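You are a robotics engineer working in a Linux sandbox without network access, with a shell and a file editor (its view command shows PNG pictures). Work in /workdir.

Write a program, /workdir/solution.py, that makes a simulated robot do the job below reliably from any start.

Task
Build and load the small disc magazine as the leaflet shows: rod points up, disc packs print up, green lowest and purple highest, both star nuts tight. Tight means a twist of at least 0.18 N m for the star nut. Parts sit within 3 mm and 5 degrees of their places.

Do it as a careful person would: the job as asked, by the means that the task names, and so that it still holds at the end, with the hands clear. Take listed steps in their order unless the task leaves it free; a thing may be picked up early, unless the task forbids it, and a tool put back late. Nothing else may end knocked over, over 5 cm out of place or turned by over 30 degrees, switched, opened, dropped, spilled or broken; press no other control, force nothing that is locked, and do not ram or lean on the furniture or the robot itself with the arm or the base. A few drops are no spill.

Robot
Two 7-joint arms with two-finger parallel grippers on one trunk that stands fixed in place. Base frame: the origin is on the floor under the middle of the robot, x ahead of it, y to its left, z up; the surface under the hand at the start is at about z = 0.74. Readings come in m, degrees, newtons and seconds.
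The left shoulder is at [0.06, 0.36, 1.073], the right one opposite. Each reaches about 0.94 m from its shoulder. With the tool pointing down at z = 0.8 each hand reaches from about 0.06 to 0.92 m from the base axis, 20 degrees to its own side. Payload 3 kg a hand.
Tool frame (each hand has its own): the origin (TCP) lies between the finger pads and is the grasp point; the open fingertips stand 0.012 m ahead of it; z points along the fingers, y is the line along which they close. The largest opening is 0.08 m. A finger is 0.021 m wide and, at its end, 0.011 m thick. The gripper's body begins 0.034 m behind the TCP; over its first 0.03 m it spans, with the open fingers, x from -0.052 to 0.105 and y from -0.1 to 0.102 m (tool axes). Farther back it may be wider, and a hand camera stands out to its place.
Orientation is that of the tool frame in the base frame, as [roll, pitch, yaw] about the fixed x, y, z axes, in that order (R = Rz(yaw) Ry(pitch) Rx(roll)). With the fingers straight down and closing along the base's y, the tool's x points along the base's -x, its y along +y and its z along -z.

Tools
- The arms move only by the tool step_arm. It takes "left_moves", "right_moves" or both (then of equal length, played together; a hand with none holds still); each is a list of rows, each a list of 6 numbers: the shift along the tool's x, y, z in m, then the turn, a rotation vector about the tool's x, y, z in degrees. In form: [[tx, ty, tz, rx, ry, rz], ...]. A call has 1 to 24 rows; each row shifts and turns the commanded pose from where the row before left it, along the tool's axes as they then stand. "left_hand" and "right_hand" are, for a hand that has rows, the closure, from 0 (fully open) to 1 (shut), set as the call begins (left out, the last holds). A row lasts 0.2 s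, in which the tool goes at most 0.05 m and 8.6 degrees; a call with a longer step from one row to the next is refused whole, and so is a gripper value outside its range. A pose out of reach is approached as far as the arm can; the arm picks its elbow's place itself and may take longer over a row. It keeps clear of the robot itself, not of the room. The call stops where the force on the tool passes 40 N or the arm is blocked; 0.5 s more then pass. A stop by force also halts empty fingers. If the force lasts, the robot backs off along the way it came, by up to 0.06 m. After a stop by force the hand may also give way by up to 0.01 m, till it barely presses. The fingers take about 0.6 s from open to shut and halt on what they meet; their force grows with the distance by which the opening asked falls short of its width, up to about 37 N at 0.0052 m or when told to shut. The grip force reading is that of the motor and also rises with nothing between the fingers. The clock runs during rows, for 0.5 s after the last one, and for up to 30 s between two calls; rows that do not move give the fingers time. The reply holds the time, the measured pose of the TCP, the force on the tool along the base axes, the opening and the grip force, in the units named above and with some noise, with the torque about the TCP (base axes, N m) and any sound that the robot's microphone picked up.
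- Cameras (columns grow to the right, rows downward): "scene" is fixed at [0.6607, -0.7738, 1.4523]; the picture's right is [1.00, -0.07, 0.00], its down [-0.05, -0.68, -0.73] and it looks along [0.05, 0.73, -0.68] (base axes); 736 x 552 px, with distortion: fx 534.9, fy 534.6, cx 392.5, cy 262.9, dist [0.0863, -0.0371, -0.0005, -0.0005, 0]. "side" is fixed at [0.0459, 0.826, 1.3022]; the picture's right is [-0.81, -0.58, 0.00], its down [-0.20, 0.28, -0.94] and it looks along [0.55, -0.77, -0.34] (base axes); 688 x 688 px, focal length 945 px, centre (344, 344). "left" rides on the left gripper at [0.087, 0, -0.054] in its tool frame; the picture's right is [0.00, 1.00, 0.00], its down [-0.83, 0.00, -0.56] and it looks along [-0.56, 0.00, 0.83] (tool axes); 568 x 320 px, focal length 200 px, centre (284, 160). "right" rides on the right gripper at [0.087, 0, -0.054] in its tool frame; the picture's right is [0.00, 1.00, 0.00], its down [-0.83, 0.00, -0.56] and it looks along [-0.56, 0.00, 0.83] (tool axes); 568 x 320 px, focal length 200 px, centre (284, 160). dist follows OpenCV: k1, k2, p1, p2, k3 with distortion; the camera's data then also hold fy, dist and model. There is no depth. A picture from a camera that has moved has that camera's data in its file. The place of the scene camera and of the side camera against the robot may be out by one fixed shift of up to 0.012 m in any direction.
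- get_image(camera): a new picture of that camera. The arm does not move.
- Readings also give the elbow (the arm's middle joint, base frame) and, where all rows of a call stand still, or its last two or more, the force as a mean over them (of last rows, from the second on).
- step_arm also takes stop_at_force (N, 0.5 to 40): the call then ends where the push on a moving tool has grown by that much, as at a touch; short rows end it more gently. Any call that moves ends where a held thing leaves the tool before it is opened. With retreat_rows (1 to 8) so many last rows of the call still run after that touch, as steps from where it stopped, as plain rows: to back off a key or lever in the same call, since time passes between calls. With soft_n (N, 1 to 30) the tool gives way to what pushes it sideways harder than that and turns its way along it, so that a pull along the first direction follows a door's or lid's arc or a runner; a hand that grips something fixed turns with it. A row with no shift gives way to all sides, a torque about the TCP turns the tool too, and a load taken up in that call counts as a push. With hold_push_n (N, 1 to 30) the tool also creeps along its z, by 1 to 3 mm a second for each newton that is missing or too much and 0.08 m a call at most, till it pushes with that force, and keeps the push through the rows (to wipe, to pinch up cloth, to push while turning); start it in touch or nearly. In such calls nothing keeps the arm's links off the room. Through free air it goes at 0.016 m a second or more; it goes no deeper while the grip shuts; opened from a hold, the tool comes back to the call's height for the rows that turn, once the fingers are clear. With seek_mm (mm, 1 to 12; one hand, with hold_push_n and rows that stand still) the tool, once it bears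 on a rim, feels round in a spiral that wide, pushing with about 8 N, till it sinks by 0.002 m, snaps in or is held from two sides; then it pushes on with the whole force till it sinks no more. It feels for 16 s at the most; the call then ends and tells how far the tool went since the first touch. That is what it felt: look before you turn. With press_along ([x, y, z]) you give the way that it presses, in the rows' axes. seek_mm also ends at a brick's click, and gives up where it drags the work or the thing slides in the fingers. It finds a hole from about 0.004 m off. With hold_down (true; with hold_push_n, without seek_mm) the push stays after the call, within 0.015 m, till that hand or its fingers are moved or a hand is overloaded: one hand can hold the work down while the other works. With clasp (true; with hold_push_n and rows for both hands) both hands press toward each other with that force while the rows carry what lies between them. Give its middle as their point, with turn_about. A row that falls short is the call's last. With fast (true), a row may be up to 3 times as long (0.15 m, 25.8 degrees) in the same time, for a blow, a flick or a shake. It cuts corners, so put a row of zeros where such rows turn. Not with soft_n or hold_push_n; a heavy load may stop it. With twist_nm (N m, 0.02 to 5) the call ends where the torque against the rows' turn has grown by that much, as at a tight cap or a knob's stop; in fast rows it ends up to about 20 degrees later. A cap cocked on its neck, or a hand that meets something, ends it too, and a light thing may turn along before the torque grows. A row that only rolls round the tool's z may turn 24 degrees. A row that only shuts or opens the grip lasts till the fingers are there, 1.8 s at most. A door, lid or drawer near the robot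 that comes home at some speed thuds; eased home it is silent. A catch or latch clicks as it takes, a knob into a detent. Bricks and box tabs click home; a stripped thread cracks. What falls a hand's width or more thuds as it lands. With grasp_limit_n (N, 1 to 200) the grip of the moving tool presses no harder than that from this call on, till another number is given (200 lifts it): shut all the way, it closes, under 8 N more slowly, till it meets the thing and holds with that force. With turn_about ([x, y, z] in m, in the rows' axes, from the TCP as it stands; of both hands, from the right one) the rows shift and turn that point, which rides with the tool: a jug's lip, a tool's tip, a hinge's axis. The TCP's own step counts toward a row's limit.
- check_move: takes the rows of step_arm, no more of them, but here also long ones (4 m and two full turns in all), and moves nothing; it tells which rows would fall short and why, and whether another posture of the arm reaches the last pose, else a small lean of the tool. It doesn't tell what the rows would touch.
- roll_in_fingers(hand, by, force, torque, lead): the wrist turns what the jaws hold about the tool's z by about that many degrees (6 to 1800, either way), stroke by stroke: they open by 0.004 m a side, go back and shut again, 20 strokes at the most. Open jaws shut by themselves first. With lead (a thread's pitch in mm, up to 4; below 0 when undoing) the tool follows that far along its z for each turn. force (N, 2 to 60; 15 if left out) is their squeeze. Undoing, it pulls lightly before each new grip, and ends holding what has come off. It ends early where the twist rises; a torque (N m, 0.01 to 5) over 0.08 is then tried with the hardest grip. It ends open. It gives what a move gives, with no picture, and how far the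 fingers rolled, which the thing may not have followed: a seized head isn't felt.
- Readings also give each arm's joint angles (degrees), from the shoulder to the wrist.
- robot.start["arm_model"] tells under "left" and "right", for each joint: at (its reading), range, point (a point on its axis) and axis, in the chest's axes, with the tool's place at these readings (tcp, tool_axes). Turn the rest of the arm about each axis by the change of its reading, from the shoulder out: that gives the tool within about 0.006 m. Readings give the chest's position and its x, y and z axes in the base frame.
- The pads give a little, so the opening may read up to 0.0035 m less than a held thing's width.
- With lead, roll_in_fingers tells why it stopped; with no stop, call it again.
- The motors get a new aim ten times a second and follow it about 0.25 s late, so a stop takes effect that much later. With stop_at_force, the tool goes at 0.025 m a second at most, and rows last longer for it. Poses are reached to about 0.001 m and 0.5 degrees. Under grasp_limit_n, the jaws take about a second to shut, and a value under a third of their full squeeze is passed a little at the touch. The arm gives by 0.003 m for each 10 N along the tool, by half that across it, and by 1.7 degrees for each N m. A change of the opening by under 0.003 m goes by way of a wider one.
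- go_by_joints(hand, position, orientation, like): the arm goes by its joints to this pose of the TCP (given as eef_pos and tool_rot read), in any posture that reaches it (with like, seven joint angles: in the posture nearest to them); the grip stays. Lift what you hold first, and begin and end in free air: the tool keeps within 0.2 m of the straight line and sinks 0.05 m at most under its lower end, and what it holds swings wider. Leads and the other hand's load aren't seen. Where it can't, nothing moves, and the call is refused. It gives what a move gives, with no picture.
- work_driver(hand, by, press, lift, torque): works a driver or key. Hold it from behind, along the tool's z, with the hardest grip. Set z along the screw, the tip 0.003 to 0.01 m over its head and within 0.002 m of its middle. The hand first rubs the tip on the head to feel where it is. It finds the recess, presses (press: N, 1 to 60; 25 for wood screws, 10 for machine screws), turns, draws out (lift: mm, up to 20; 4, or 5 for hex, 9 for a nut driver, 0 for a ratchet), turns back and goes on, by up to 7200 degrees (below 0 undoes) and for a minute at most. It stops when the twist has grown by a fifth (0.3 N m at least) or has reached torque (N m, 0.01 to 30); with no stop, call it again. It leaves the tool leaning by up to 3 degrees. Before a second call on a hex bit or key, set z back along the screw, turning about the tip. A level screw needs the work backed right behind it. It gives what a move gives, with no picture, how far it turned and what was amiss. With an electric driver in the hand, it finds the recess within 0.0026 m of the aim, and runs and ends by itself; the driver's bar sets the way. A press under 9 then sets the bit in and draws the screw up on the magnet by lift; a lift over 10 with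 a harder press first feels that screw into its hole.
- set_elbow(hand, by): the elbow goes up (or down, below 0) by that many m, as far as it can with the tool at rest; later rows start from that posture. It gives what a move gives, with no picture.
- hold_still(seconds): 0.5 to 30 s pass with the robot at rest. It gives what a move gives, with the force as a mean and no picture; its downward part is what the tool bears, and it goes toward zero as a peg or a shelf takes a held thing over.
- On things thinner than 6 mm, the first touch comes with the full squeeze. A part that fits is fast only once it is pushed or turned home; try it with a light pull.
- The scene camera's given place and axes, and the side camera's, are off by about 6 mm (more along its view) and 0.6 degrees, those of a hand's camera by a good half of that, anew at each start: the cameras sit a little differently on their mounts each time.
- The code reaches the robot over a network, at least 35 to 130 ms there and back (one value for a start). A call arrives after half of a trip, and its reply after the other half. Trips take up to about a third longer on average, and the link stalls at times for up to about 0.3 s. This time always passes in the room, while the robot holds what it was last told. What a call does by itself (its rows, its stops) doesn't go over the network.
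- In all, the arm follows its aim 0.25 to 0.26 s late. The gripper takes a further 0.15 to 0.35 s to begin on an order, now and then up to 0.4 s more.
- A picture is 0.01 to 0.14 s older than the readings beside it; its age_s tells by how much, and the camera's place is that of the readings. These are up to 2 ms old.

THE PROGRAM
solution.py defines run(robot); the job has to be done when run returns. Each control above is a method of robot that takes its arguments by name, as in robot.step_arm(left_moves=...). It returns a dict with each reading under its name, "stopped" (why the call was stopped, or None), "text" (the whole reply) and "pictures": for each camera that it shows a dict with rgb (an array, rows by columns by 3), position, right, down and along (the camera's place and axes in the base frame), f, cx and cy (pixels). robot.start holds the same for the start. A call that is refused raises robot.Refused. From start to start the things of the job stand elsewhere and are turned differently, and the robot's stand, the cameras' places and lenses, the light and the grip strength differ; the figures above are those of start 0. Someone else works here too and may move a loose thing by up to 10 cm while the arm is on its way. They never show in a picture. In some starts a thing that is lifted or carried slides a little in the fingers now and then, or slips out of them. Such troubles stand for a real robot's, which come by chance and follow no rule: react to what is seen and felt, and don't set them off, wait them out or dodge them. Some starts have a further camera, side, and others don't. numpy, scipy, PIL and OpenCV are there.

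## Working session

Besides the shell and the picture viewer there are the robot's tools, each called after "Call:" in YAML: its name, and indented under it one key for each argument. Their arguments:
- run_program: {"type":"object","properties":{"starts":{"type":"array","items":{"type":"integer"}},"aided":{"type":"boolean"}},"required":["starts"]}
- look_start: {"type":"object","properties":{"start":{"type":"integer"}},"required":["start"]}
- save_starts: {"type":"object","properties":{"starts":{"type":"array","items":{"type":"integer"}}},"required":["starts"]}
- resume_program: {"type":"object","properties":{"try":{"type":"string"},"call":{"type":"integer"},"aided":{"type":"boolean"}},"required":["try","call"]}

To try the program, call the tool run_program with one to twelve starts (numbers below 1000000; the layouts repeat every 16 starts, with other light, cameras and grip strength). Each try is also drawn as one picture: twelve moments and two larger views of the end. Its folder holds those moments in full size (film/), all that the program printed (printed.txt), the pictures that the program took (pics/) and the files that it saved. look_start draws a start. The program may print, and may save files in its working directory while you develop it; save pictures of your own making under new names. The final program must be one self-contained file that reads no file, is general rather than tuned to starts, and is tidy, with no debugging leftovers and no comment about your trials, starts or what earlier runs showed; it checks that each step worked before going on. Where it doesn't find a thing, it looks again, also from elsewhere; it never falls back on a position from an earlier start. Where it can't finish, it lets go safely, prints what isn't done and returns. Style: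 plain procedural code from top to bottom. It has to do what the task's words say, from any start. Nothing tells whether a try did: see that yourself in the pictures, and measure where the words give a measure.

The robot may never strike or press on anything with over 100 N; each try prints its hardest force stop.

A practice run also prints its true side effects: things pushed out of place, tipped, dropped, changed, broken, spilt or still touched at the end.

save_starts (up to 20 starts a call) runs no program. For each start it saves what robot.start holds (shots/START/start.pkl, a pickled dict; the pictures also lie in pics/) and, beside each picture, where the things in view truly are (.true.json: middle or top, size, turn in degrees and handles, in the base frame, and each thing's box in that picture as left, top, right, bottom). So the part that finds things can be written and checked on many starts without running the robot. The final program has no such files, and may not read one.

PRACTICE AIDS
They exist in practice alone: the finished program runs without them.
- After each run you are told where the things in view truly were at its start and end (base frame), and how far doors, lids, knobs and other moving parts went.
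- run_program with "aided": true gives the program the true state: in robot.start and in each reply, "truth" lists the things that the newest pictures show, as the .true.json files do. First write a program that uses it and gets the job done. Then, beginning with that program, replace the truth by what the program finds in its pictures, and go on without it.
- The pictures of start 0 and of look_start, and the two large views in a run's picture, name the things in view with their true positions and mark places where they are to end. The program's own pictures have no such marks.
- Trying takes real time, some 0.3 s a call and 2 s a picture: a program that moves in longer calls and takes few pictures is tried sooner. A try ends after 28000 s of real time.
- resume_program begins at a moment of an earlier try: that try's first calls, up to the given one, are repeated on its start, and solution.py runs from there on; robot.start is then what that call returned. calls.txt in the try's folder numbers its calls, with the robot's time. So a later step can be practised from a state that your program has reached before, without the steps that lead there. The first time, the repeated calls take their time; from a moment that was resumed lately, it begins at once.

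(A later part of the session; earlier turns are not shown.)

```bash
cd /workdir && cat p1.py p3.py
```

```text
"""Builds and loads the small disc magazine: lift cylinder, lift plate, four guide rods,
the green, red and purple disc packs, the ring plate and two star nuts."""
import functools
import itertools

import cv2
import numpy as np
from numpy.linalg import inv, norm
from scipy.spatial.transform import Rotation

# ---------------------------------------------------------------- the robot

HANDS = {"left": 1, "right": -1}
OTHER = {"left": "right", "right": "left"}
ARM, WRIST_OFFSET, HAND_LENGTH = 0.716, 0.088, 0.207
OPEN = 0.08
STILL = [0.0] * 6
UP = np.array([0, 0, 1.0])
DOWN = np.diag([-1.0, 1, -1, 1])

# ---------------------------------------------------------------- the parts

TABLE = 0.74
ROD_HOLES = [(x, y) for x in (0.018, -0.018) for y in (0.0255, -0.0255)]
POSTS = [(0, -0.052), (0, 0.052)]
ROD_TAPER = (0.096, 0.106), (1, 0.4)
BLOCK_HOLES = {"rod 1": -0.069, "rod 2": -0.023, "rod 3": 0.023, "rod 4": 0.069}
PACKS = ("green", "red", "purple")
LOOSE = ("block", "ring", *PACKS, "plate", "cylinder", "nut 1", "nut 2")
STEPS = ("cylinder", "plate", "rod", "rod", "rod", "rod", *PACKS, "ring", "nut", "nut")

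# How the colour changes across an outline, from outside to inside; ANY takes every change.
LIGHT, DARK, ANY = (0.4, 0.4, 0.4), (-0.4, -0.4, -0.4), (0, 0, 0)
PALE, BLUE, YELLOW, GREEN, RED, PURPLE = (-0.3, 0, 1), (-1, 0, 1), (1, 0, -1), (-1, 1, 0), (1, -1, 0), (0, -1, 1)

# Each part is a list of upright prisms: x, y, half length, half width, corner radius, foot, top, edge colour.
# A prism without height is an outline on a face that looks up; one without a colour is not looked for.
SHAPES = {
    "base": [(0, 0, 0.0497, 0.0897, 0.004, 0.0005, 0.007, DARK), (0, 0, 0.0341, 0.0662, 0.004, 0.0272, 0.0272, LIGHT),
             (0, 0, 0.0341, 0.0662, 0.004, 0.007, 0.0272, None), (0, 0, 0.0133, 0.0133, 0.0133, 0.0265, 0.0265, DARK)]
            + [(x, y, 0.0054, 0.0054, 0.0054, 0.0267, 0.0267, DARK) for x, y in ROD_HOLES]
            + [(x, y, 0.007, 0.007, 0.007, 0.07, 0.105, ANY) for x, y in POSTS]
            + [(x, y, 0.0027, 0.0027, 0.0027, 0.105, 0.1205, ANY) for x, y in POSTS],
    "block": [(0, 0, 0.095, 0.03, 0.004, 0.0274, 0.0274, PALE), (0, 0, 0.095, 0.03, 0.004, 0, 0.0274, None)],
    "rod": [(0, 0, 0.005, 0.005, 0.005, 0, 0.106, ANY)],
    "cylinder": [(0, 0, 0.0125, 0.0125, 0.0125, 0.001, 0.034, BLUE), (0, 0, 0.0089, 0.0089, 0.0089, 0.0355, 0.0355, YELLOW),
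                 (0, 0, 0.004, 0.004, 0.004, 0.037, 0.049, None)],
    "plate": [(0, 0, 0.0245, 0.0245, 0.0245, 0.0128, 0.0128, PALE), (0, 0, 0.0048, 0.0048, 0.0048, 0.0134, 0.0134, DARK),
              (0, 0, 0.0245, 0.0245, 0.0245, 0, 0.0134, None)],
    "green": [(0, 0, 0.0246, 0.0246, 0.0246, 0.0006, 0.0143, GREEN)],
    "red": [(0, 0, 0.0246, 0.0246, 0.0246, 0.0006, 0.0143, RED)],
    "purple": [(0, 0, 0.0246, 0.0246, 0.0246, 0.0006, 0.0143, PURPLE)],
    "ring": [(0, 0, 0.0286, 0.0656, 0.008, 0, 0.0091, DARK)],
    "nut": [(0, 0, 0.0135, 0.0135, 0.0135, 0.0065, 0.0172, RED), (0, 0, 0.0032, 0.0032, 0.0032, 0.0172, 0.0172, DARK),
            (0, 0, 0.0095, 0.0095, 0.0095, 0, 0.0065, None)],
}

# Colours as log(red / green) and log(blue / green), taken against the wood of the table.
HUES = {"wood": (0, 0), "grey": (-0.15, 0.29), "blue": (-0.32, 0.78), "green": (-0.68, -0.04),
        "red": (0.75, 0.24), "purple": (0.16, 0.83), "orange": (0.48, -0.34)}

state = {}


class Mishap(Exception):
    """A step went wrong and is to be begun again."""


class Stuck(Exception):
    """The job cannot be finished."""


def call(name, **arguments):
    reply = getattr(state["robot"], name)(**arguments)
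    if "left_eef_pos" in reply:
        state["reading"] = reply
    return reply


def reading(hand, name):
    return state["reading"][hand + "_" + name]


def kind_of(name):
    return name.split()[0]


# ---------------------------------------------------------------- geometry
# Frames are 4 x 4 matrices, or stacks of them. A part's origin is the middle of its underside.

def unit(vectors):
    return vectors / (norm(vectors, axis=-1, keepdims=True) + 1e-12)


def rotated(vectors):
    """Frames at the origin, turned by rotation vectors in degrees."""
    vectors = np.array(vectors, float)
    frames = np.tile(np.eye(4), vectors.shape[:-1] + (1, 1))
    frames[..., :3, :3] = Rotation.from_rotvec(vectors.reshape(-1, 3), degrees=True).as_matrix().reshape(vectors.shape + (3,))
    return frames


def turn(axis, degrees):
    return rotated(np.multiply.outer(degrees, np.eye(3)["xyz".index(axis)]))


def shifted(frames, by):
    offsets = np.zeros(np.shape(by)[:-1] + (4, 4))
    offsets[..., :3, 3] = by
    return frames + offsets


def upright(x, y, z=0.0, yaw=0.0):
    return shifted(turn("z", yaw), (x, y, z))


def at_height(frame, z):
    return shifted(frame, (z - frame[2, 3]) * UP)


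def heading(frames):
    return np.degrees(np.arctan2(frames[..., 1, 0], frames[..., 0, 0]))


def is_upright(frame):
    return frame[2, 2] > 0.9999


def carried(frames, points):
    return np.asarray(points) @ np.swapaxes(frames[..., :3, :3], -1, -2) + frames[..., None, :3, 3]


def outside(x, y, half_x, half_y, radius):
    """Signed distance from the outline of a rounded rectangle."""
    x, y = np.abs(x) - half_x + radius, np.abs(y) - half_y + radius
    return np.hypot(np.maximum(x, 0), np.maximum(y, 0)) + np.minimum(np.maximum(x, y), 0) - radius


@functools.cache
def rim(half_x, half_y, radius):
    """Points and outward normals along a rounded rectangle."""
    angles = np.linspace(0, 2 * np.pi, int(18 + 1000 * radius), endpoint=False)
    normals = np.c_[np.cos(angles), np.sin(angles)]
    if radius == half_x == half_y:
        return normals * radius, normals
    points, normals = [], []
    for side in (-1, 1):
        points += [(side * half_x, y) for y in np.linspace(-1, 1, int(600 * half_y)) * (half_y - radius)]
        normals += [(side, 0)] * (len(points) - len(normals))
        points += [(x, side * half_y) for x in np.linspace(-1, 1, int(600 * half_x)) * (half_x - radius)]
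        normals += [(0, side)] * (len(points) - len(normals))
    return np.array(points), np.array(normals, float)


@functools.cache
def skin(kind):
    """Points on the sides of a loose part."""
    points = []
    for _, _, half_x, half_y, radius, foot, top, _ in SHAPES[kind]:
        around = rim(half_x, half_y, radius)[0]
        if top > foot:
            points += [(*point, z) for index, z in enumerate(np.linspace(foot, top, int((top - foot) / 0.007) + 2))
                       for point in around[index % 4::4]]
    return np.array(points)


def tool_of(hand):
    angles = Rotation.from_euler("xyz", reading(hand, "tool_rot"), degrees=True)
    return shifted(rotated(angles.as_rotvec(degrees=True)), reading(hand, "eef_pos"))


def shoulder(hand):
    return np.add(state["robot"].start["chest position"], state["robot"].start["arm_model"][hand]["point"][0])


def bearing(hand, places):
    away = np.asarray(places)[..., :2] - shoulder(hand)[:2]
    return np.degrees(np.arctan2(away[..., 1], away[..., 0]))


def as_poses(hand, tools, last_joint=-45):
    """Tool frames as x, y, z, lean about x and y, and yaw on the turn that puts the last joint nearest to that angle."""
    axis = tools[..., :3, 2]
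    lean = unit(np.cross(axis, UP)) * np.degrees(np.arccos(np.clip(-axis[..., 2:], -1, 1)))
    middle = bearing(hand, tools[..., :3, 3]) + HANDS[hand] * last_joint
    yaw = middle + (heading(rotated(-lean) @ tools @ DOWN) - middle + 180) % 360 - 180
    return np.concatenate([tools[..., :3, 3], lean[..., :2], yaw[..., None]], -1)


def as_tools(poses):
    poses = np.asarray(poses, float)
    return shifted(rotated(poses[..., 3:] * (1, 1, 0)) @ turn("z", poses[..., 5]) @ DOWN, poses[..., :3])


def wrist(hand, tools):
    axis = tools[..., :3, 2]
    flange = tools[..., :3, 3] - HAND_LENGTH * axis
    return flange - WRIST_OFFSET * unit(np.cross(axis, np.cross(flange - shoulder(hand), axis)))


def spare_reach(hand, tools):
    return ARM - norm(wrist(hand, tools) - shoulder(hand), axis=-1)


def within_reach(hand, tools, spare):
    """The tool frames, drawn in toward the shoulder where the arm is too short for them."""
    inward = unit((shoulder(hand) - tools[..., :3, 3]) * (1, 1, 0))
    for _ in range(3):
        tools = shifted(tools, inward * np.maximum(spare - spare_reach(hand, tools), 0)[..., None])
    return tools


# ---------------------------------------------------------------- pictures

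def finger_corners(width):
    return [np.array([(x, side * (width / 2 + out), z) for x in (-0.0105, 0.0105)
                      for out, z in ((0, 0.012), (0.011, 0.012), (0, -0.034), (0.026, -0.034))]) for side in (-1, 1)]


def lens(view):
    """Place, axes and zoom of a view's camera, corrected by what is known of its mount."""
    mount = state["mounts"].get(view["hand"], np.zeros(7))
    return (view["position"] + view["axes"] @ mount[:3],
            view["axes"] @ Rotation.from_rotvec(mount[3:6]).as_matrix(), 1 + mount[6])


def project(view, points):
    eye, axes, zoom = lens(view)
    local = (points - eye) @ axes
    flat = local[..., :2] / np.maximum(local[..., 2:], 1e-3)
    square = np.minimum(np.sum(flat ** 2, -1, keepdims=True), 1)
    return view["centre"] + zoom * view["focal"] * flat * (1 + view["dist"][0] * square + view["dist"][1] * square ** 2)


def sample(image, pixels, method=cv2.INTER_LINEAR):
    return cv2.remap(image, np.float32(np.clip(pixels, -9, 9999)), None, method)


def paint(mask, view, points, margin):
    """Clears the part of a picture's mask that the hull of the points covers, with a margin in pixels."""
    hull = cv2.convexHull(np.int32(np.clip(project(view, points), -9999, 9999) + 0.5))
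    cv2.fillPoly(mask, [hull], 0)
    cv2.polylines(mask, [hull], True, 0, 2 * margin)


def as_view(hand, picture):
    rgb = np.float32(picture["rgb"])
    logs = np.log(rgb + 8)
    hue = (logs[..., [0, 2]] - logs[..., 1:2]).reshape(-1, 2)
    warm = (np.abs(hue[:, 0] - 0.18) < 0.17) & (np.abs(hue[:, 1] + 0.36) < 0.2)
    view = {"hand": hand, "maps": {}, "rgb": cv2.GaussianBlur(rgb, (0, 0), 0.7), "position": np.array(picture["position"]),
            "axes": Rotation.from_matrix(np.c_[picture["right"], picture["down"], picture["along"]]).as_matrix(),
            "focal": np.array([picture["f"], picture.get("fy", picture["f"])]), "dist": picture.get("dist", (0, 0)),
            "centre": np.array([picture["cx"], picture["cy"]]) - 0.5, "clear": np.zeros(rgb.shape[:2], np.float32),
            "wood": np.median(logs.reshape(-1, 3)[warm] if warm.any() else logs.reshape(-1, 3), axis=0)}
    view["clear"][2:-20, 2:-2] = 1
    for corners in finger_corners(reading(hand, "width")):
        paint(view["clear"], view, carried(tool_of(hand), corners), 3 if hand in state["mounts"] else 15)
    return view


def look(hand):
    return as_view(hand, call("get_image", camera=hand)["pictures"][hand])


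def colour_masks(view, rgb):
    """One mask for each colour, from pixels of that view."""
    logs = np.log(rgb + 8) - view["wood"]
    hue = logs[..., [0, 2]] - logs[..., 1:2]
    nearest = np.argmin([np.sum((hue - colour) ** 2, -1) for colour in HUES.values()], axis=0)
    black = (logs.mean(-1) < -0.75) & (nearest < 2)
    return dict({name: ~black & (nearest == index) for index, name in enumerate(HUES)}, black=black)


# ---------------------------------------------------------------- finding upright parts roughly, by colour and size

CELL = 0.003
MAP_X, MAP_Y = np.meshgrid(np.arange(0.42, 1.12, CELL), np.arange(-0.78, 0.78, CELL), indexing="ij")

# For each part: its colour, the height at which that is mapped, the turns to try and the least score.
SEARCH = {"base": ("black", 0.007, range(-90, 90, 6), 0.45), "block": ("grey", 0.02, range(0, 180, 6), 0.5),
          "ring": ("black", 0.007, range(0, 180, 6), 0.5), "plate": ("grey", 0.011, [0], 0.55),
          "cylinder": ("blue", 0.02, [0], 0.2), "nut": ("orange", 0.013, [0], 0.35),
          **{colour: (colour, 0.011, [0], 0.35) for colour in PACKS}}


def colour_maps(view, height):
    """The view as seen from straight above at that height over the table, as one mask for each colour."""
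    pixels = project(view, np.dstack([MAP_X, MAP_Y, np.full_like(MAP_X, TABLE + height)]))
    clear = sample(view["clear"], pixels) > 0.5
    return {name: np.float32(clear & mask) for name, mask in colour_masks(view, sample(view["rgb"], pixels)).items()}


def stencils(kind, yaw):
    """Weights that score a part's colour against its surroundings, and the band around the part."""
    size = SHAPES[kind][0][2:5]
    cells = int((np.hypot(*size[:2]) + 0.016) / CELL)
    across, along = np.mgrid[-cells:cells + 1, -cells:cells + 1] * CELL
    x, y = np.moveaxis(np.dstack([across, along]) @ turn("z", yaw)[:2, :2], -1, 0)
    edge = outside(x, y, *size)
    body, band = edge < -0.001, (edge > 0.004) & (edge < 0.016)
    core = {"base": outside(x, y, 0.0343, 0.0663, 0), "ring": np.hypot(x, y) - 0.021}.get(kind)
    if core is None:
        weights = body / body.sum() - band / band.sum()
    else:
        body, hole = body & (core > 0.002), core < -0.005
        weights = body / body.sum() - 0.6 * band / band.sum() - 0.6 * hole / hole.sum()
    return np.float32(weights), np.float32(band / band.sum())


def candidates(kind, view):
    """The likeliest places of a part on the table in one view, as (score, frame)."""
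    colour, height, yaws, least = SEARCH[kind]
    if height not in view["maps"]:
        view["maps"][height] = colour_maps(view, height)
    maps = view["maps"][height]
    scores = np.array([cv2.filter2D(maps[colour], -1, stencils(kind, yaw)[0], borderType=cv2.BORDER_CONSTANT) for yaw in yaws])
    best, found = scores.max(0), []
    for _ in range(8):
        cell = np.unravel_index(best.argmax(), best.shape)
        if best[cell] < least:
            break
        yaw = yaws[scores[:, cell[0], cell[1]].argmax()]
        band = stencils(kind, yaw)[1]
        wood = np.sum(band * cv2.getRectSubPix(maps["wood"], band.shape, (float(cell[1]), float(cell[0]))))
        if wood > 0.2:
            found.append((best[cell] + 0.2 * wood, upright(MAP_X[cell], MAP_Y[cell], TABLE, yaw)))
        best[np.hypot(MAP_X - MAP_X[cell], MAP_Y - MAP_Y[cell]) < 1.7 * max(SHAPES[kind][0][2:4])] = 0
    return found


# ---------------------------------------------------------------- the room that a hand takes up

GAP = 0.004


def ball_box(low, high, radius):
    """Balls (x, y, z, radius) that line the inside of a box."""
    ranges = [np.linspace(a + radius, b - radius, int((b - a - 2 * radius) / (1.4 * radius)) + 2) for a, b in zip(low, high)]
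    grid = np.stack(np.meshgrid(*ranges), -1).reshape(-1, 3)
    grid = grid[((grid == grid.min(0)) | (grid == grid.max(0))).any(1)]
    return np.c_[grid, np.full(len(grid), radius)]


BODY = np.vstack([ball_box((-0.031, -0.1, -0.075), (0.031, 0.102, -0.034), 0.007),
                  ball_box((-0.052, -0.016, -0.09), (-0.03, 0.016, -0.045), 0.006),
                  ball_box((0.075, -0.0135, -0.085), (0.11, 0.0135, -0.048), 0.006),
                  np.linspace((0.03, 0, -0.095, 0.007), (0.085, 0, -0.064, 0.007), 8),
                  [(0, side * 0.054, -0.08, 0.0555) for side in (-1, 1)], [(0, side * 0.04, -0.148, 0.04) for side in (-1, 1)],
                  [(0, 0, -0.078, 0.042), (0, 0, -0.112, 0.061)], np.linspace((0, 0, -0.15, 0.048), (0, 0, -0.24, 0.055), 4)])
FINGER = np.array([(x, out, z, 0.003) for x in np.linspace(-0.0075, 0.0075, 4) for z in np.linspace(0.009, -0.034, 9)
                   for out in (0.003, 0.009 + 0.33 * (0.009 - z))])

# Balls of wrist and forearm: how far inward along the sixth joint's axis, how far back along the forearm, and radius.
FOREARM = np.array([(-0.005, 0, 0.058), (0.04, 0, 0.058), (0.08, 0, 0.058),
                    (0.075, 0.06, 0.04), (0.075, 0.12, 0.04), (0.06, 0.18, 0.04), (0.01, 0.24, 0.06)])


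def arm_balls(hand, tools, width):
    """Balls that fill the fingers, then the hand, the wrist and the forearm."""
    finger = FINGER + (0, width / 2, 0, 0)
    balls = np.vstack([finger, finger * (1, -1, 1, 1), BODY])
    joint, axis = wrist(hand, tools), tools[..., :3, 2]
    forearm = unit(unit(joint - shoulder(hand)) - 0.27 * UP)
    inward = HANDS[hand] * unit(np.cross(axis, forearm))
    link = (joint + tools[..., :3, 3] - HAND_LENGTH * axis) / 2
    arm = np.stack([link] + [joint + out * inward - back * forearm for out, back, _ in FOREARM], -2)
    centres = np.concatenate([carried(tools, balls[:, :3]), arm], -2)
    radii = np.r_[balls[:, 3], 0.055, FOREARM[:, 2]]
    return np.concatenate([centres, np.broadcast_to(radii[:, None], centres.shape[:-1] + (1,))], -1)


def leaflet_gap(balls):
    x, y, z, radius = balls.T
    return 0.85 * (np.interp(y, MAP_Y[0], state["far edge"]) - x) + 0.5 * (z - TABLE) - radius - 0.005


def gaps_of(balls, prisms):
    """The distance of each ball from the things on the table and from the leaflet, up to 2 cm."""
    gaps = np.minimum(leaflet_gap(balls), 0.02)
    low = balls[:, 2] - balls[:, 3] < prisms[:, -1].max() + 0.02
    gaps[low] = np.minimum(gaps[low], distances(balls[low], prisms).min(0) - balls[low, 3])
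    return gaps


def room(hand, tool, width, prisms):
    """The least distance of the arm from the things on the table and from the leaflet, and of the hand's body from the table."""
    balls = arm_balls(hand, tool, width)
    return min(gaps_of(balls, prisms).min(), (balls[:, 2] - balls[:, 3])[2 * len(FINGER):].min() - TABLE - 0.004)


def lift_needed(balls, prisms, margin=0.015):
    """How far balls have to rise to pass over the things, the leaflet and the table."""
    side, above = offsets(balls, prisms)
    wanted = balls[:, 3] + margin
    over = np.where(side < wanted, np.sqrt(np.maximum(wanted ** 2 - np.maximum(side, 0) ** 2, 0)) - above, 0)
    return max(over.max(), 2 * (margin - leaflet_gap(balls).min()), TABLE + 0.035 - (balls[:, 2] - balls[:, 3]).min())


# ---------------------------------------------------------------- moving

TRAVEL_HEIGHT = 0.93


def pose_of(hand):
    return as_poses(hand, tool_of(hand), reading(hand, "joint angles")[6])


def check_hold():
    held = state["held"]
    if held and reading(held["hand"], "width") < held["width"] - 0.003:
        state["missing"][held["name"]] = tool_of(held["hand"]) @ held["frame"]
        state["held"] = None
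        raise Mishap("The %s slipped out of the fingers." % held["name"])


def spaced(way, step, angle):
    """The way of poses in even steps of at most that length and angle."""
    change = np.diff(way, axis=0)
    effort = np.maximum(norm(change[:, :3], axis=1) / step, (norm(change[:, 3:5], axis=1) + np.abs(change[:, 5])) / angle)
    effort = np.r_[0, np.cumsum(effort + 1e-9)]
    marks = np.linspace(0, effort[-1], int(effort[-1]) + 2)
    return np.column_stack([np.interp(marks, effort, column) for column in way.T])


def line(hand, goal):
    """Poses along a line from the tool to the goal, bent inward where that would be out of reach."""
    way = np.linspace(pose_of(hand), as_poses(hand, goal), 60)
    spare = min(0.02, *spare_reach(hand, as_tools(way[[0, -1]]))) - 0.002
    way[1:-1, :3] = within_reach(hand, as_tools(way[1:-1]), spare)[:, :3, 3]
    return way


def follow(hand, way, step, rest=2, **options):
    """Moves the tool along a way of poses. True if it touched something while feeling for it."""
    tools = as_tools(spaced(way, step, min(8, 300 * step)))
    steps = inv(tools[:-1]) @ tools[1:]
    rows = np.c_[steps[:, :3, 3], Rotation.from_matrix(steps[:, :3, :3]).as_rotvec(degrees=True)].tolist() + [STILL] * rest
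    for first in range(0, len(rows), 24):
        stopped = call("step_arm", **{hand + "_moves": rows[first:first + 24]}, **options)["stopped"]
        check_hold()
        if stopped and "stop_at_force" not in options:
            raise Mishap("The %s arm was stopped: %s" % (hand, stopped))
        if stopped:
            return True
    return False


def move(hand, goal, step=0.04, rest=2, **options):
    return follow(hand, line(hand, goal), step, rest, **options)


def feel_to(hand, goal, force, step=0.005):
    """Moves the tool gently to the goal, or till it touches something. True if it touched."""
    return move(hand, goal, step, 0, stop_at_force=force)


def settle(hand, tool, point=(0, 0, 0), tolerance=0.0003):
    """Works off the error that a move leaves, so that a point riding with the tool is where that frame would put it."""
    for gain in (1, 0.7, 0.7, 0.7, 0.7):
        now = pose_of(hand)
        error = as_poses(hand, tool) - now
        if np.abs(error[3:]).max() < 0.45:
            error = np.r_[(carried(tool, [point]) - carried(tool_of(hand), [point]))[0], 0, 0, 0]
            if np.hypot(*error[:2]) < tolerance and abs(error[2]) < 0.0008:
                return
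        if norm(error[:3]) > 0.015:
            raise Mishap("The %s arm fell short of its aim." % hand)
        if follow(hand, np.array([now, now + gain * error]), 0.04, stop_at_force=8):
            return


def set_jaws(hand, width):
    call("step_arm", **{hand + "_moves": [STILL], hand + "_hand": float(np.clip(1 - width / OPEN, 0, 1))})


def rise(hand, z=TRAVEL_HEIGHT):
    """Lifts the tool straight up, slowly at first."""
    if tool_of(hand)[2, 3] < z - 0.02:
        move(hand, shifted(tool_of(hand), 0.02 * UP), 0.007, 0)
        move(hand, within_reach(hand, at_height(tool_of(hand), z), 0), 0.025, 0)


def park(hand):
    goal = upright(0.5, 0.42 * HANDS[hand], 1.05) @ DOWN
    if norm((tool_of(hand) - goal)[:3, 3]) > 0.03:
        rise(hand)
        move(hand, goal, rest=0)


def make_way(hand, goal):
    """Parks the other hand if it is near the goal of this one, or near the middle."""
    other = OTHER[hand]
    if HANDS[other] * (tool_of(other) - goal)[1, 3] < 0.45 or HANDS[other] * tool_of(other)[1, 3] < 0.25:
        park(other)


def look_from(hand, goal):
    """Goes over everything on the table to a pose high above it, opens the fingers and takes a picture."""
    rise(hand, min(goal[2, 3], TRAVEL_HEIGHT))
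    make_way(hand, goal)
    move(hand, within_reach(hand, goal, 0.005), **{hand + "_hand": 0.0})
    return look(hand)


def carry(goal):
    """Carries the held part to the goal of the tool or over it, no higher than it takes to clear everything."""
    held, prisms = state["held"], obstacles()
    hand, points = held["hand"], skin(kind_of(held["name"]))
    way = spaced(line(hand, goal), 0.008, 3)
    part_balls = np.pad(carried(as_tools(way) @ held["frame"], points), ((0, 0), (0, 0), (0, 1)), constant_values=0.001)
    heights = way[:, 2] + [lift_needed(np.vstack([arm_balls(hand, tool, held["width"]), balls]), prisms)
                           for tool, balls in zip(as_tools(way), part_balls)]
    heights = cv2.dilate(heights[None], np.ones((1, 7), np.uint8))[0]
    way[:, 2] = np.minimum(np.maximum.accumulate(heights), np.maximum.accumulate(heights[::-1])[::-1])
    rise(hand, way[0, 2])
    make_way(hand, goal)
    follow(hand, np.vstack([pose_of(hand), way]), 0.02)


def approach(hand, tool, width, prisms, height):
    """Comes down from above to that height over a tool frame, feeling its way where the hand has little room."""
    lift = height
    while tool[2, 3] + lift < tool_of(hand)[2, 3] - 0.01 and room(hand, shifted(tool, lift * UP), width, prisms) < 0.012:
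        lift += 0.01
    move(hand, shifted(tool, lift * UP), 0.02)
    if lift > height:
        settle(hand, shifted(tool, lift * UP), tolerance=0.0008)
        if feel_to(hand, at_height(tool_of(hand), tool[2, 3] + height), 4):
            raise Mishap("The %s hand met something on its way down." % hand)
```

```bash
cd /workdir && cat p2.py p6.py
```

```text
# ---------------------------------------------------------------- the room that known things take up

def obstacles(without=()):
    """Rows of x, y, cosine and sine of the turn, half length, half width, corner radius and top for all known things."""
    rows = []
    for name, frame in state["things"].items():
        if name not in without and is_upright(frame):
            rows += [[*carried(frame, [(x, y, 0)])[0, :2], *frame[:2, 0], *np.add(size, 0.0004), frame[2, 3] + top + 0.0007]
                     for x, y, *size, _, top, _ in SHAPES[kind_of(name)]]
        elif name not in without:
            rows += [[x, y, 1, 0, 0.004, 0.004, 0.004, z + 0.003] for x, y, z in carried(frame, skin(kind_of(name)))]
    return np.array(rows)


def offsets(points, prisms):
    """How far each point (columns) is beside each prism (rows), and how far above its top."""
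    x, y, cos, sin, half_x, half_y, radius, top = prisms.T[:, :, None]
    x, y = points[:, 0] - x, points[:, 1] - y
    return outside(cos * x + sin * y, cos * y - sin * x, half_x, half_y, radius), points[:, 2] - top


def distances(points, prisms):
    side, above = offsets(points, prisms)
    return np.where((side > 0) & (above > 0), np.hypot(side, above), np.maximum(side, above))


def stands_on_table(frame):
    return is_upright(frame) and frame[2, 3] < TABLE + 0.001


# ---------------------------------------------------------------- fitting a part's outline to pictures

FREE = np.diag([0.005] * 3 + [0.1] * 3)


def outline(prisms, eye):
    """Rows of point, outward normal, tangent and edge colour for a part seen from eye, in the part's frame."""
    rows = []
    for x, y, half_x, half_y, radius, foot, top, colour in prisms:
        points, normals = rim(half_x, half_y, radius)
        points = points + (x, y)
        facing = np.sum(normals * (eye[:2] - points), axis=1) > 0
        for height, side, seen in ((foot, -1, eye[2] < foot < top), (top, 1, eye[2] > top)):
            rows += [[*point, height, *normal * seen, side * (not seen), -normal[1], normal[0], 0, *colour]
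                     for point, normal in zip(points[facing != seen], normals[facing != seen]) if foot < top or eye[2] > top]
        sight = eye[:2] - (x, y)
        if half_x == radius and top - foot > 0.011 and np.hypot(*sight) > 2 * radius:
            for side in (-1, 1):
                angle = np.arctan2(sight[1], sight[0]) + side * np.arccos(radius / np.hypot(*sight))
                rows += [[x + radius * np.cos(angle), y + radius * np.sin(angle), height, np.cos(angle), np.sin(angle), 0, 0, 0, 1, *colour]
                         for height in np.arange(foot + 0.002, top - 0.001, 0.003)]
    return np.array(rows).reshape(-1, 12)


def seen_outline(name, frame, view):
    """The rows of a part's outline that a view shows. Off the bare table its edges may have any colour, and may be hidden."""
    eye, prisms = lens(view)[0], SHAPES[kind_of(name)]
    local_eye = carried(inv(frame), [eye])[0]
    if stands_on_table(frame):
        rows = outline([prism for prism in prisms if prism[-1]], local_eye)
    else:
        rows = outline([(*prism[:-1], ANY) for prism in prisms], local_eye)
        ahead = rows[:, :3] + np.multiply.outer((0.002, 0.005, 0.01, 0.02, 0.035), unit(local_eye - rows[:, :3]))
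        ahead = ahead.reshape(-1, 3)
        hidden = distances(carried(frame, ahead), obstacles([name])).min(0) < -0.001
        for _, _, half_x, half_y, radius, foot, top, _ in prisms:
            hidden |= (outside(*ahead.T[:2], half_x, half_y, radius) < -0.001) & (ahead[:, 2] > foot) & (ahead[:, 2] < top)
        rows = rows[~hidden.reshape(5, -1).any(0)]
    if kind_of(name) == "rod":
        rows[:, :2] *= np.interp(rows[:, 2:3], *ROD_TAPER)
    return rows[sample(view["clear"], project(view, carried(frame, rows[None, :, :3])))[0] > 0.5] if len(rows) else rows


def edge_profiles(name, frame, view, span):
    """Outline points, their pixels, the ways across the outline, and the edge strength up to span pixels from it."""
    rows = seen_outline(name, frame, view)
    if len(rows) < 8:
        return None
    pixels = project(view, carried(frame, rows[:, :3]))
    outward, along = (project(view, carried(frame, rows[:, :3] + 1e-4 * rows[:, k:k + 3])) - pixels for k in (3, 6))
    across = unit(along[:, ::-1] * (-1, 1))
    across *= np.sign(np.sum(across * outward, axis=1, keepdims=True))
    steps = np.arange(-4 * span - 2, 4 * span + 3) / 4
    colours = sample(view["rgb"], pixels[:, None] + across[:, None] * steps[:, None], cv2.INTER_CUBIC)
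    change = (colours[:, :-4] - colours[:, 4:]) * 100 / np.exp(view["wood"].mean())
    any_change = 1.4 * norm(change - 0.88 * change.mean(-1, keepdims=True), axis=-1)
    strength = np.where(rows[:, 9:].any(1)[:, None], np.sum(change * rows[:, None, 9:], -1), any_change)
    return rows[:, :3], pixels, across, strength


def matches(name, frame, view, span):
    """The edges found near the outline: view, part points, pixels, ways across and the share of points that lie on one."""
    profiles = edge_profiles(name, frame, view, span)
    if profiles is None:
        return view, np.zeros((0, 3)), np.zeros((0, 2)), np.zeros((0, 2)), 0.0
    points, pixels, across, strength = profiles
    peak = np.clip(strength.argmax(1), 1, strength.shape[1] - 2)
    before, top, after = (strength[np.arange(len(peak)), peak + k] for k in (-1, 0, 1))
    offset = (peak + 0.5 * (before - after) / np.minimum(before - 2 * top + after, -1e-6)) / 4 - span
    good = (top > 2.5) & (top >= before) & (top >= after)
    return view, points[good], (pixels + across * offset[:, None])[good], across[good], np.mean(good & (np.abs(offset) < 1.2))


def slopes(view, points, across, pivot):
    """How far edge points move across the outline, in pixels, for each shift and turn about the pivot."""
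    pixels = project(view, points)
    shift = np.stack([np.sum((project(view, points + 1e-5 * axis) - pixels) * across, 1) / 1e-5 for axis in np.eye(3)], axis=1)
    return np.c_[shift, np.cross(points - pivot, shift)]


def displaced(frames, twists):
    """Frames shifted, and turned about their origins, by twists in metres and radians."""
    moved = rotated(np.degrees(twists[..., 3:])) @ shifted(frames, -frames[..., :3, 3])
    return shifted(moved, frames[..., :3, 3] + twists[..., :3])


def adjust(frame, sights, freedom, hands=()):
    """Moves the frame along the twists in freedom, and the camera mounts of the given hands, onto the matched edges."""
    spread = np.array([0.005] * 3 + [0.008] * 3 + [0.003])
    for _ in range(5):
        design, misses = [], []
        for view, points, found, across, _ in sights:
            points = carried(frame, points)
            pixels = project(view, points)
            eye, axes, _ = lens(view)
            seen = slopes(view, points, across, eye)
            mount = np.c_[-seen[:, :3] @ axes, -seen[:, 3:] @ axes, np.sum((pixels - view["centre"]) * across, 1)] * spread
            design.append(np.hstack([slopes(view, points, across, frame[:3, 3]) @ freedom.T]
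                                    + [mount * (view["hand"] == hand) for hand in hands]))
            misses.append(np.sum((found - pixels) * across, 1))
        design, misses = np.vstack(design), np.concatenate(misses)
        if not len(misses):
            break
        weighted = design.T / (0.25 + misses ** 2 * min(1, 0.25 / np.median(misses ** 2 + 1e-6)))
        so_far = np.concatenate([np.zeros(len(freedom))] + [state["mounts"][hand] / spread for hand in hands])
        step = np.linalg.solve(weighted @ design + np.eye(len(so_far)), weighted @ misses - so_far)
        frame = displaced(frame, step[:len(freedom)] @ freedom)
        for hand, change in zip(hands, step[len(freedom):].reshape(-1, 7)):
            state["mounts"][hand] += change * spread
    return frame


def is_round(name):
    return kind_of(name) not in ("base", "block", "ring")


def level_freedom(name, frame):
    """The ways in which a part can move without changing its height or tilt, as twists of a likely size."""
    return np.diag([0.01, 0.01, 0, 0, 0, 0.0 if is_round(name) and is_upright(frame) else 0.1])[[0, 1, 5]]


def fit(name, frame, view, search=0.6):
    """The frame near the given one at which the part's outline lies on edges, and the share of it that does."""
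    span, freedom = 14, level_freedom(name, frame)
    profiles = edge_profiles(name, frame, view, span)
    if profiles is None:
        return frame, 0.0
    points, _, across, strength = profiles
    strength = np.sqrt(np.clip(cv2.blur(np.float32(strength), (5, 1)), 0, 30))
    strength[:, [0, -1]] = 0
    steps = np.linspace(-search, search, 25)
    trials = np.stack(np.meshgrid(steps, steps, steps[::3] * freedom[2].any()), -1).reshape(-1, 3) @ freedom
    moves = np.clip(trials @ slopes(view, carried(frame, points), across, frame[:3, 3]).T, -span, span)
    frame = displaced(frame, trials[strength[np.arange(len(points)), np.int32(4 * (moves + span) + 0.5)].sum(1).argmax()])
    frame = fit_all(name, frame, [view], freedom)
    return frame, support_of(name, frame, [view])


def fit_all(name, frame, views, freedom):
    """The frame moved, along the twists in freedom, onto the edges close by in all the views."""
    for span in (3, 2, 2):
        frame = adjust(frame, [matches(name, frame, view, span) for view in views], freedom)
    return frame


def support_of(name, frame, views):
    return np.mean([matches(name, frame, view, 2)[-1] for view in views])


# ---------------------------------------------------------------- taking a part and putting it down

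def grasp(hand, name, frame, width):
    """Shuts the fingers on a part that is at that frame, and checks by their opening that they hold it."""
    held = squared(inv(tool_of(hand)) @ frame)
    set_jaws(hand, 0)
    print("DBG grip", name, hand, reading(hand, "width"), (held[:3, 3] * 1000).round(1), reading(hand, "contact_force"))
    if abs(reading(hand, "width") - width + 0.0012) > 0.0035:
        set_jaws(hand, width + 2 * GAP)
        raise Mishap("The fingers did not get hold of the %s." % name)
    state["things"].pop(name, None)
    state["in block"].discard(name)
    state["held"] = {"hand": hand, "name": name, "frame": held, "width": reading(hand, "width"), "opening": width + 2 * GAP}


def take(plan):
    """Measures the part from above and again from close by, and grips it as planned."""
    name, hand, opening = plan["name"], plan["hand"], plan["opening"]
    print("DBG plan", name, hand, round(plan["ease"], 2), as_poses(hand, plan["take"]).round(3), as_poses(hand, plan["put"]).round(3), "handover" in plan, "t", state["reading"]["time"])
    planned = state["things"][name]
    grip = inv(planned) @ plan["take"]
    over = 0.035 * unit(UP - plan["take"][:3, 1] * plan["take"][2, 1])
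    measure(name, look_from(hand, at_height(plan["take"], max(TRAVEL_HEIGHT, plan["take"][2, 3] + 0.05))))
    if norm((state["things"][name] - planned)[:2, 3]) > 0.004:
        raise Mishap("The %s lies a little off." % name)
    set_jaws(hand, opening)
    state["failed"].append(plan["take"])
    approach(hand, shifted(state["things"][name] @ grip, over), opening, obstacles([name]), 0)
    measure(name, look(hand))
    tool = state["things"][name] @ grip
    settle(hand, shifted(tool, over), tolerance=0.0008)
    if feel_to(hand, tool, 5) and norm((tool - tool_of(hand))[:3, 3]) > 0.003:
        raise Mishap("The fingers met something on their way to the %s." % name)
    settle(hand, tool, tolerance=0.0005)
    grasp(hand, name, state["things"][name], opening - 2 * GAP)
    state["failed"].pop()


def hand_over(giver, taker, grip, width):
    """Passes the held part to the other hand."""
    held = state["held"]
    hand, other = held["hand"], OTHER[held["hand"]]
    park(other)
    carry(giver)
    settle(hand, giver, tolerance=0.001)
    part = tool_of(hand) @ held["frame"]
    tool = min(part @ turn("z", np.array([-90, 90])) @ grip, key=lambda tool: norm(tool - taker))
    move(other, tool @ upright(0, 0, -0.07), **{other + "_hand": 1 - (width + 2 * GAP) / OPEN})
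    try:
        move(other, tool @ upright(0, 0, -0.04), 0.01)
        settle(other, tool @ upright(0, 0, -0.04), tolerance=0.0008)
        if feel_to(other, tool, 5):
            raise Mishap("The hands did not meet as planned.")
        settle(other, tool, tolerance=0.0005)
        grasp(other, held["name"], part, width)
        set_jaws(hand, held["opening"])
        other = hand
    finally:
        move(other, tool_of(other) @ upright(0, 0, -0.07), 0.01)
    park(hand)


def fetch(plan):
    take(plan)
    if "handover" in plan:
        hand_over(*plan["handover"])
    carry(plan["put"])


def let_go(frame):
    held, state["held"] = state["held"], None
    note(held["name"], frame)
    set_jaws(held["hand"], held["opening"])
    rise(held["hand"])


def put_down(tool):
    """Lowers the held part till the table bears it, and lets go."""
    held = state["held"]
    approach(held["hand"], tool, held["width"], obstacles(), 0.015)
    feel_to(held["hand"], shifted(tool, -0.01 * UP), 3, 0.003)
    let_go(at_rest(kind_of(held["name"]), tool_of(held["hand"]) @ held["frame"]))


def put_aside():
    """Sets the held part down on a free place of the table, upright if the grip allows."""
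    held = state["held"]
    for pitch in (0, 90, -90, 180):
        goals = lying_goals(held["name"], turn("x", pitch))
        put = len(goals) and easiest(held["hand"], goals @ inv(held["frame"]), held["opening"], obstacles(), 0.001)
        if put:
            carry(put[1])
            return put_down(put[1])
    raise Stuck("There is no place to put the %s down." % held["name"])


def drag(plan):
    """Sets a fingertip on a part and draws it over the table."""
    name, hand, tool = plan["name"], plan["hand"], plan["take"]
    print("DBG drag", name, hand, as_poses(hand, tool).round(3), plan["pull"].round(3))
    measure(name, look_from(hand, at_height(tool, TRAVEL_HEIGHT)))
    set_jaws(hand, plan["opening"])
    state["failed"].append(tool)
    approach(hand, tool, plan["opening"], obstacles([name]), 0.03)
    settle(hand, shifted(tool, 0.03 * UP), tolerance=0.001)
    if not feel_to(hand, shifted(tool, -0.012 * UP), 2.5, 0.003):
        give_up_place(name)
    goal = shifted(tool_of(hand), plan["pull"])
    move(hand, goal, 0.004, hold_push_n=3, press_along=(-goal[2, :3]).tolist())
    state["missing"][name] = shifted(state["things"].pop(name), plan["pull"])


def shift(plan):
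    if "pull" in plan:
        return drag(plan)
    fetch(plan)
    put_down(plan["put"])
    state["shifted"].add(plan["name"])


# ---------------------------------------------------------------- fitting the parts

def insert(put, place):
    """Lowers the held part into its seat, feeling round for the way where it bears on a rim."""
    held = state["held"]
    hand, kind, frame = held["hand"], kind_of(held["name"]), held["frame"]
    seated, entry, guided = SEATING[kind]
    seat = seats(kind, hand)[place]
    yaw = heading(put @ frame) - heading(seat)
    tool = seat @ turn("z", yaw if is_round(kind) else 180 * round(yaw / 180)) @ inv(frame)
    prisms, lowest = obstacles(), -0.004
    while room(hand, shifted(tool, lowest * UP), held["opening"], prisms) < 0.0005 and lowest < guided - seated - 0.002:
        lowest += 0.001
    approach(hand, tool, held["width"], prisms, entry - seated + 0.012)
    across = tool[:3, 1]
    for count in range(16):
        aside = np.sqrt(count) * (np.cross(across, UP) * np.cos(2.4 * count) * (0.0005 + 0.00003 * count) + across * np.sin(2.4 * count) * 0.0004)
        settle(hand, shifted(tool, aside + (entry - seated + 0.003) * UP), frame[:3, 3])
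        touched = feel_to(hand, at_height(tool_of(hand), tool[2, 3] + lowest), 5, 0.003)
        print("DBG lower", held["name"], count, touched, (((tool_of(hand) @ frame) - seat)[:3, 3] * 1000).round(1), "lowest", round(lowest * 1000, 1), reading(hand, "contact_force"))
        if (tool_of(hand) @ frame)[2, 3] < TABLE + guided:
            return
        move(hand, at_height(tool_of(hand), tool[2, 3] + entry - seated + 0.003), 0.01)
    state["failed"].append(put)
    raise Mishap("The %s does not go in." % held["name"])


def screw_down(seat):
    """Rolls the held nut down its post till it is tight."""
    held, state["held"] = state["held"], None
    hand = held["hand"]
    state["missing"][held["name"]] = seat
    for _ in range(5):
        text = call("roll_in_fingers", hand=hand, by=1800, force=15, torque=0.25, lead=1.0)["text"]
        above = (tool_of(hand) @ held["frame"] - seat)[2, 3]
        print("DBG roll", [line for line in text.split("\n") if not line.startswith(("left", "right", "chest"))], round(above * 1000, 1))
        if "rose to the torque" in text and above < 0.003:
            note(held["name"], state["missing"].pop(held["name"]))
            return rise(hand)
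    raise Mishap("The %s does not get tight." % held["name"])


def install(plan):
    """Fits a part as planned, and checks in a picture that it sits in its place."""
    name, kind = plan["name"], kind_of(plan["name"])
    place = next(iter(seats(kind)))
    fetch(plan)
    hand = state["held"]["hand"]
    seat = seats(kind, hand)[place]
    insert(plan["put"], place)
    if kind == "nut":
        screw_down(seat)
    else:
        let_go(seat)
    support = matches(name, seat, look(hand), 2)[-1]
    print("DBG seated", name, round(support, 2))
    if support < 0.3:
        give_up_place(name)
    state["fitted"][name] = kind, place


def recover():
    """After a mishap: puts down what is held, lifts the hands and finds the parts that have gone astray."""
    if state["held"]:
        park(OTHER[state["held"]["hand"]])
        put_aside()
    for hand in HANDS:
        rise(hand)
    for name in list(state["missing"]):
        kind, frame = kind_of(name), search(name)
        del state["missing"][name]
        note(name, frame)
        for place, seat in seats(kind).items() if kind not in ("block", "nut") else ():
            if is_upright(frame) and norm((frame - seat)[:3, 3]) < 0.003:
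                state["fitted"][name] = kind, place


def plan_ahead(last_chance):
    """A plan that shifts a part that the growing magazine would put out of reach, or None."""
    base = state["things"]["base"]
    built = {rod: base @ upright(*hole, SEATING["rod"][0]) for rod, hole in zip(BLOCK_HOLES, ROD_HOLES)}
    for name in (*PACKS, "ring", "nut 1", "nut 2"):
        if name not in state["fitted"] and name not in state["shifted"]:
            later = dict(built, ring=base @ upright(0, 0, SEATING["ring"][0])) if kind_of(name) == "nut" else built
            fitting = plan_with(later, plan_fit, name)
            if fitting is None or fitting["ease"] < 1.2:
                plan = plan_shift(name) or (fitting is None and (last_chance or kind_of(name) != "nut") and plan_drag(name))
                if plan:
                    return plan
    return None


def do_step(step):
    """Does the next thing that a step of the leaflet needs. True once the step is done."""
    recover()
    if len(state["fitted"]) > step:
        return True
    plan = step in (STEPS.index("rod"), STEPS.index("ring")) and plan_ahead(STEPS[step] == "ring")
    if plan:
        shift(plan)
        return False
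    names = [name for name in state["things"] if kind_of(name) == STEPS[step] and name not in state["fitted"]]
    names = [name for name in names if name not in state["in block"] and not stands_on_table(state["things"][name])] or names
    plans = list(filter(None, map(plan_fit, names)))
    if plans:
        install(max(plans, key=lambda plan: plan["ease"]))
        return True
    plan = plan_remedy(names)
    if plan is None:
        raise Stuck("There is no way to take the %s." % STEPS[step])
    shift(plan)
    return False


def persist(action, *arguments):
    """Repeats an action till it is done, beginning again after each mishap."""
    for _ in range(14):
        try:
            if action(*arguments):
                return
        except Mishap as mishap:
            print(mishap)
    raise Stuck("Too many tries went wrong.")


def clear_hands():
    if state["held"]:
        park(OTHER[state["held"]["hand"]])
        put_aside()
    for hand in HANDS:
        park(hand)
    return True


def run(robot):
    state.clear()
    state.update({"robot": robot, "reading": robot.start, "bases": {}, "fitted": {}, "missing": {}, "held": None,
                  "in block": set(BLOCK_HOLES), "shifted": set(), "failed": []})
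    try:
        persist(find_everything)
        for step in range(len(STEPS)):
            persist(do_step, step)
        print("The magazine is built and loaded.")
    except (Stuck, robot.Refused) as problem:
        print(problem, "Not fitted: %s." % ", ".join(STEPS[len(state["fitted"]):]))
    try:
        persist(clear_hands)
    except (Stuck, robot.Refused) as problem:
        print(problem, "The hands could not be cleared.")
```

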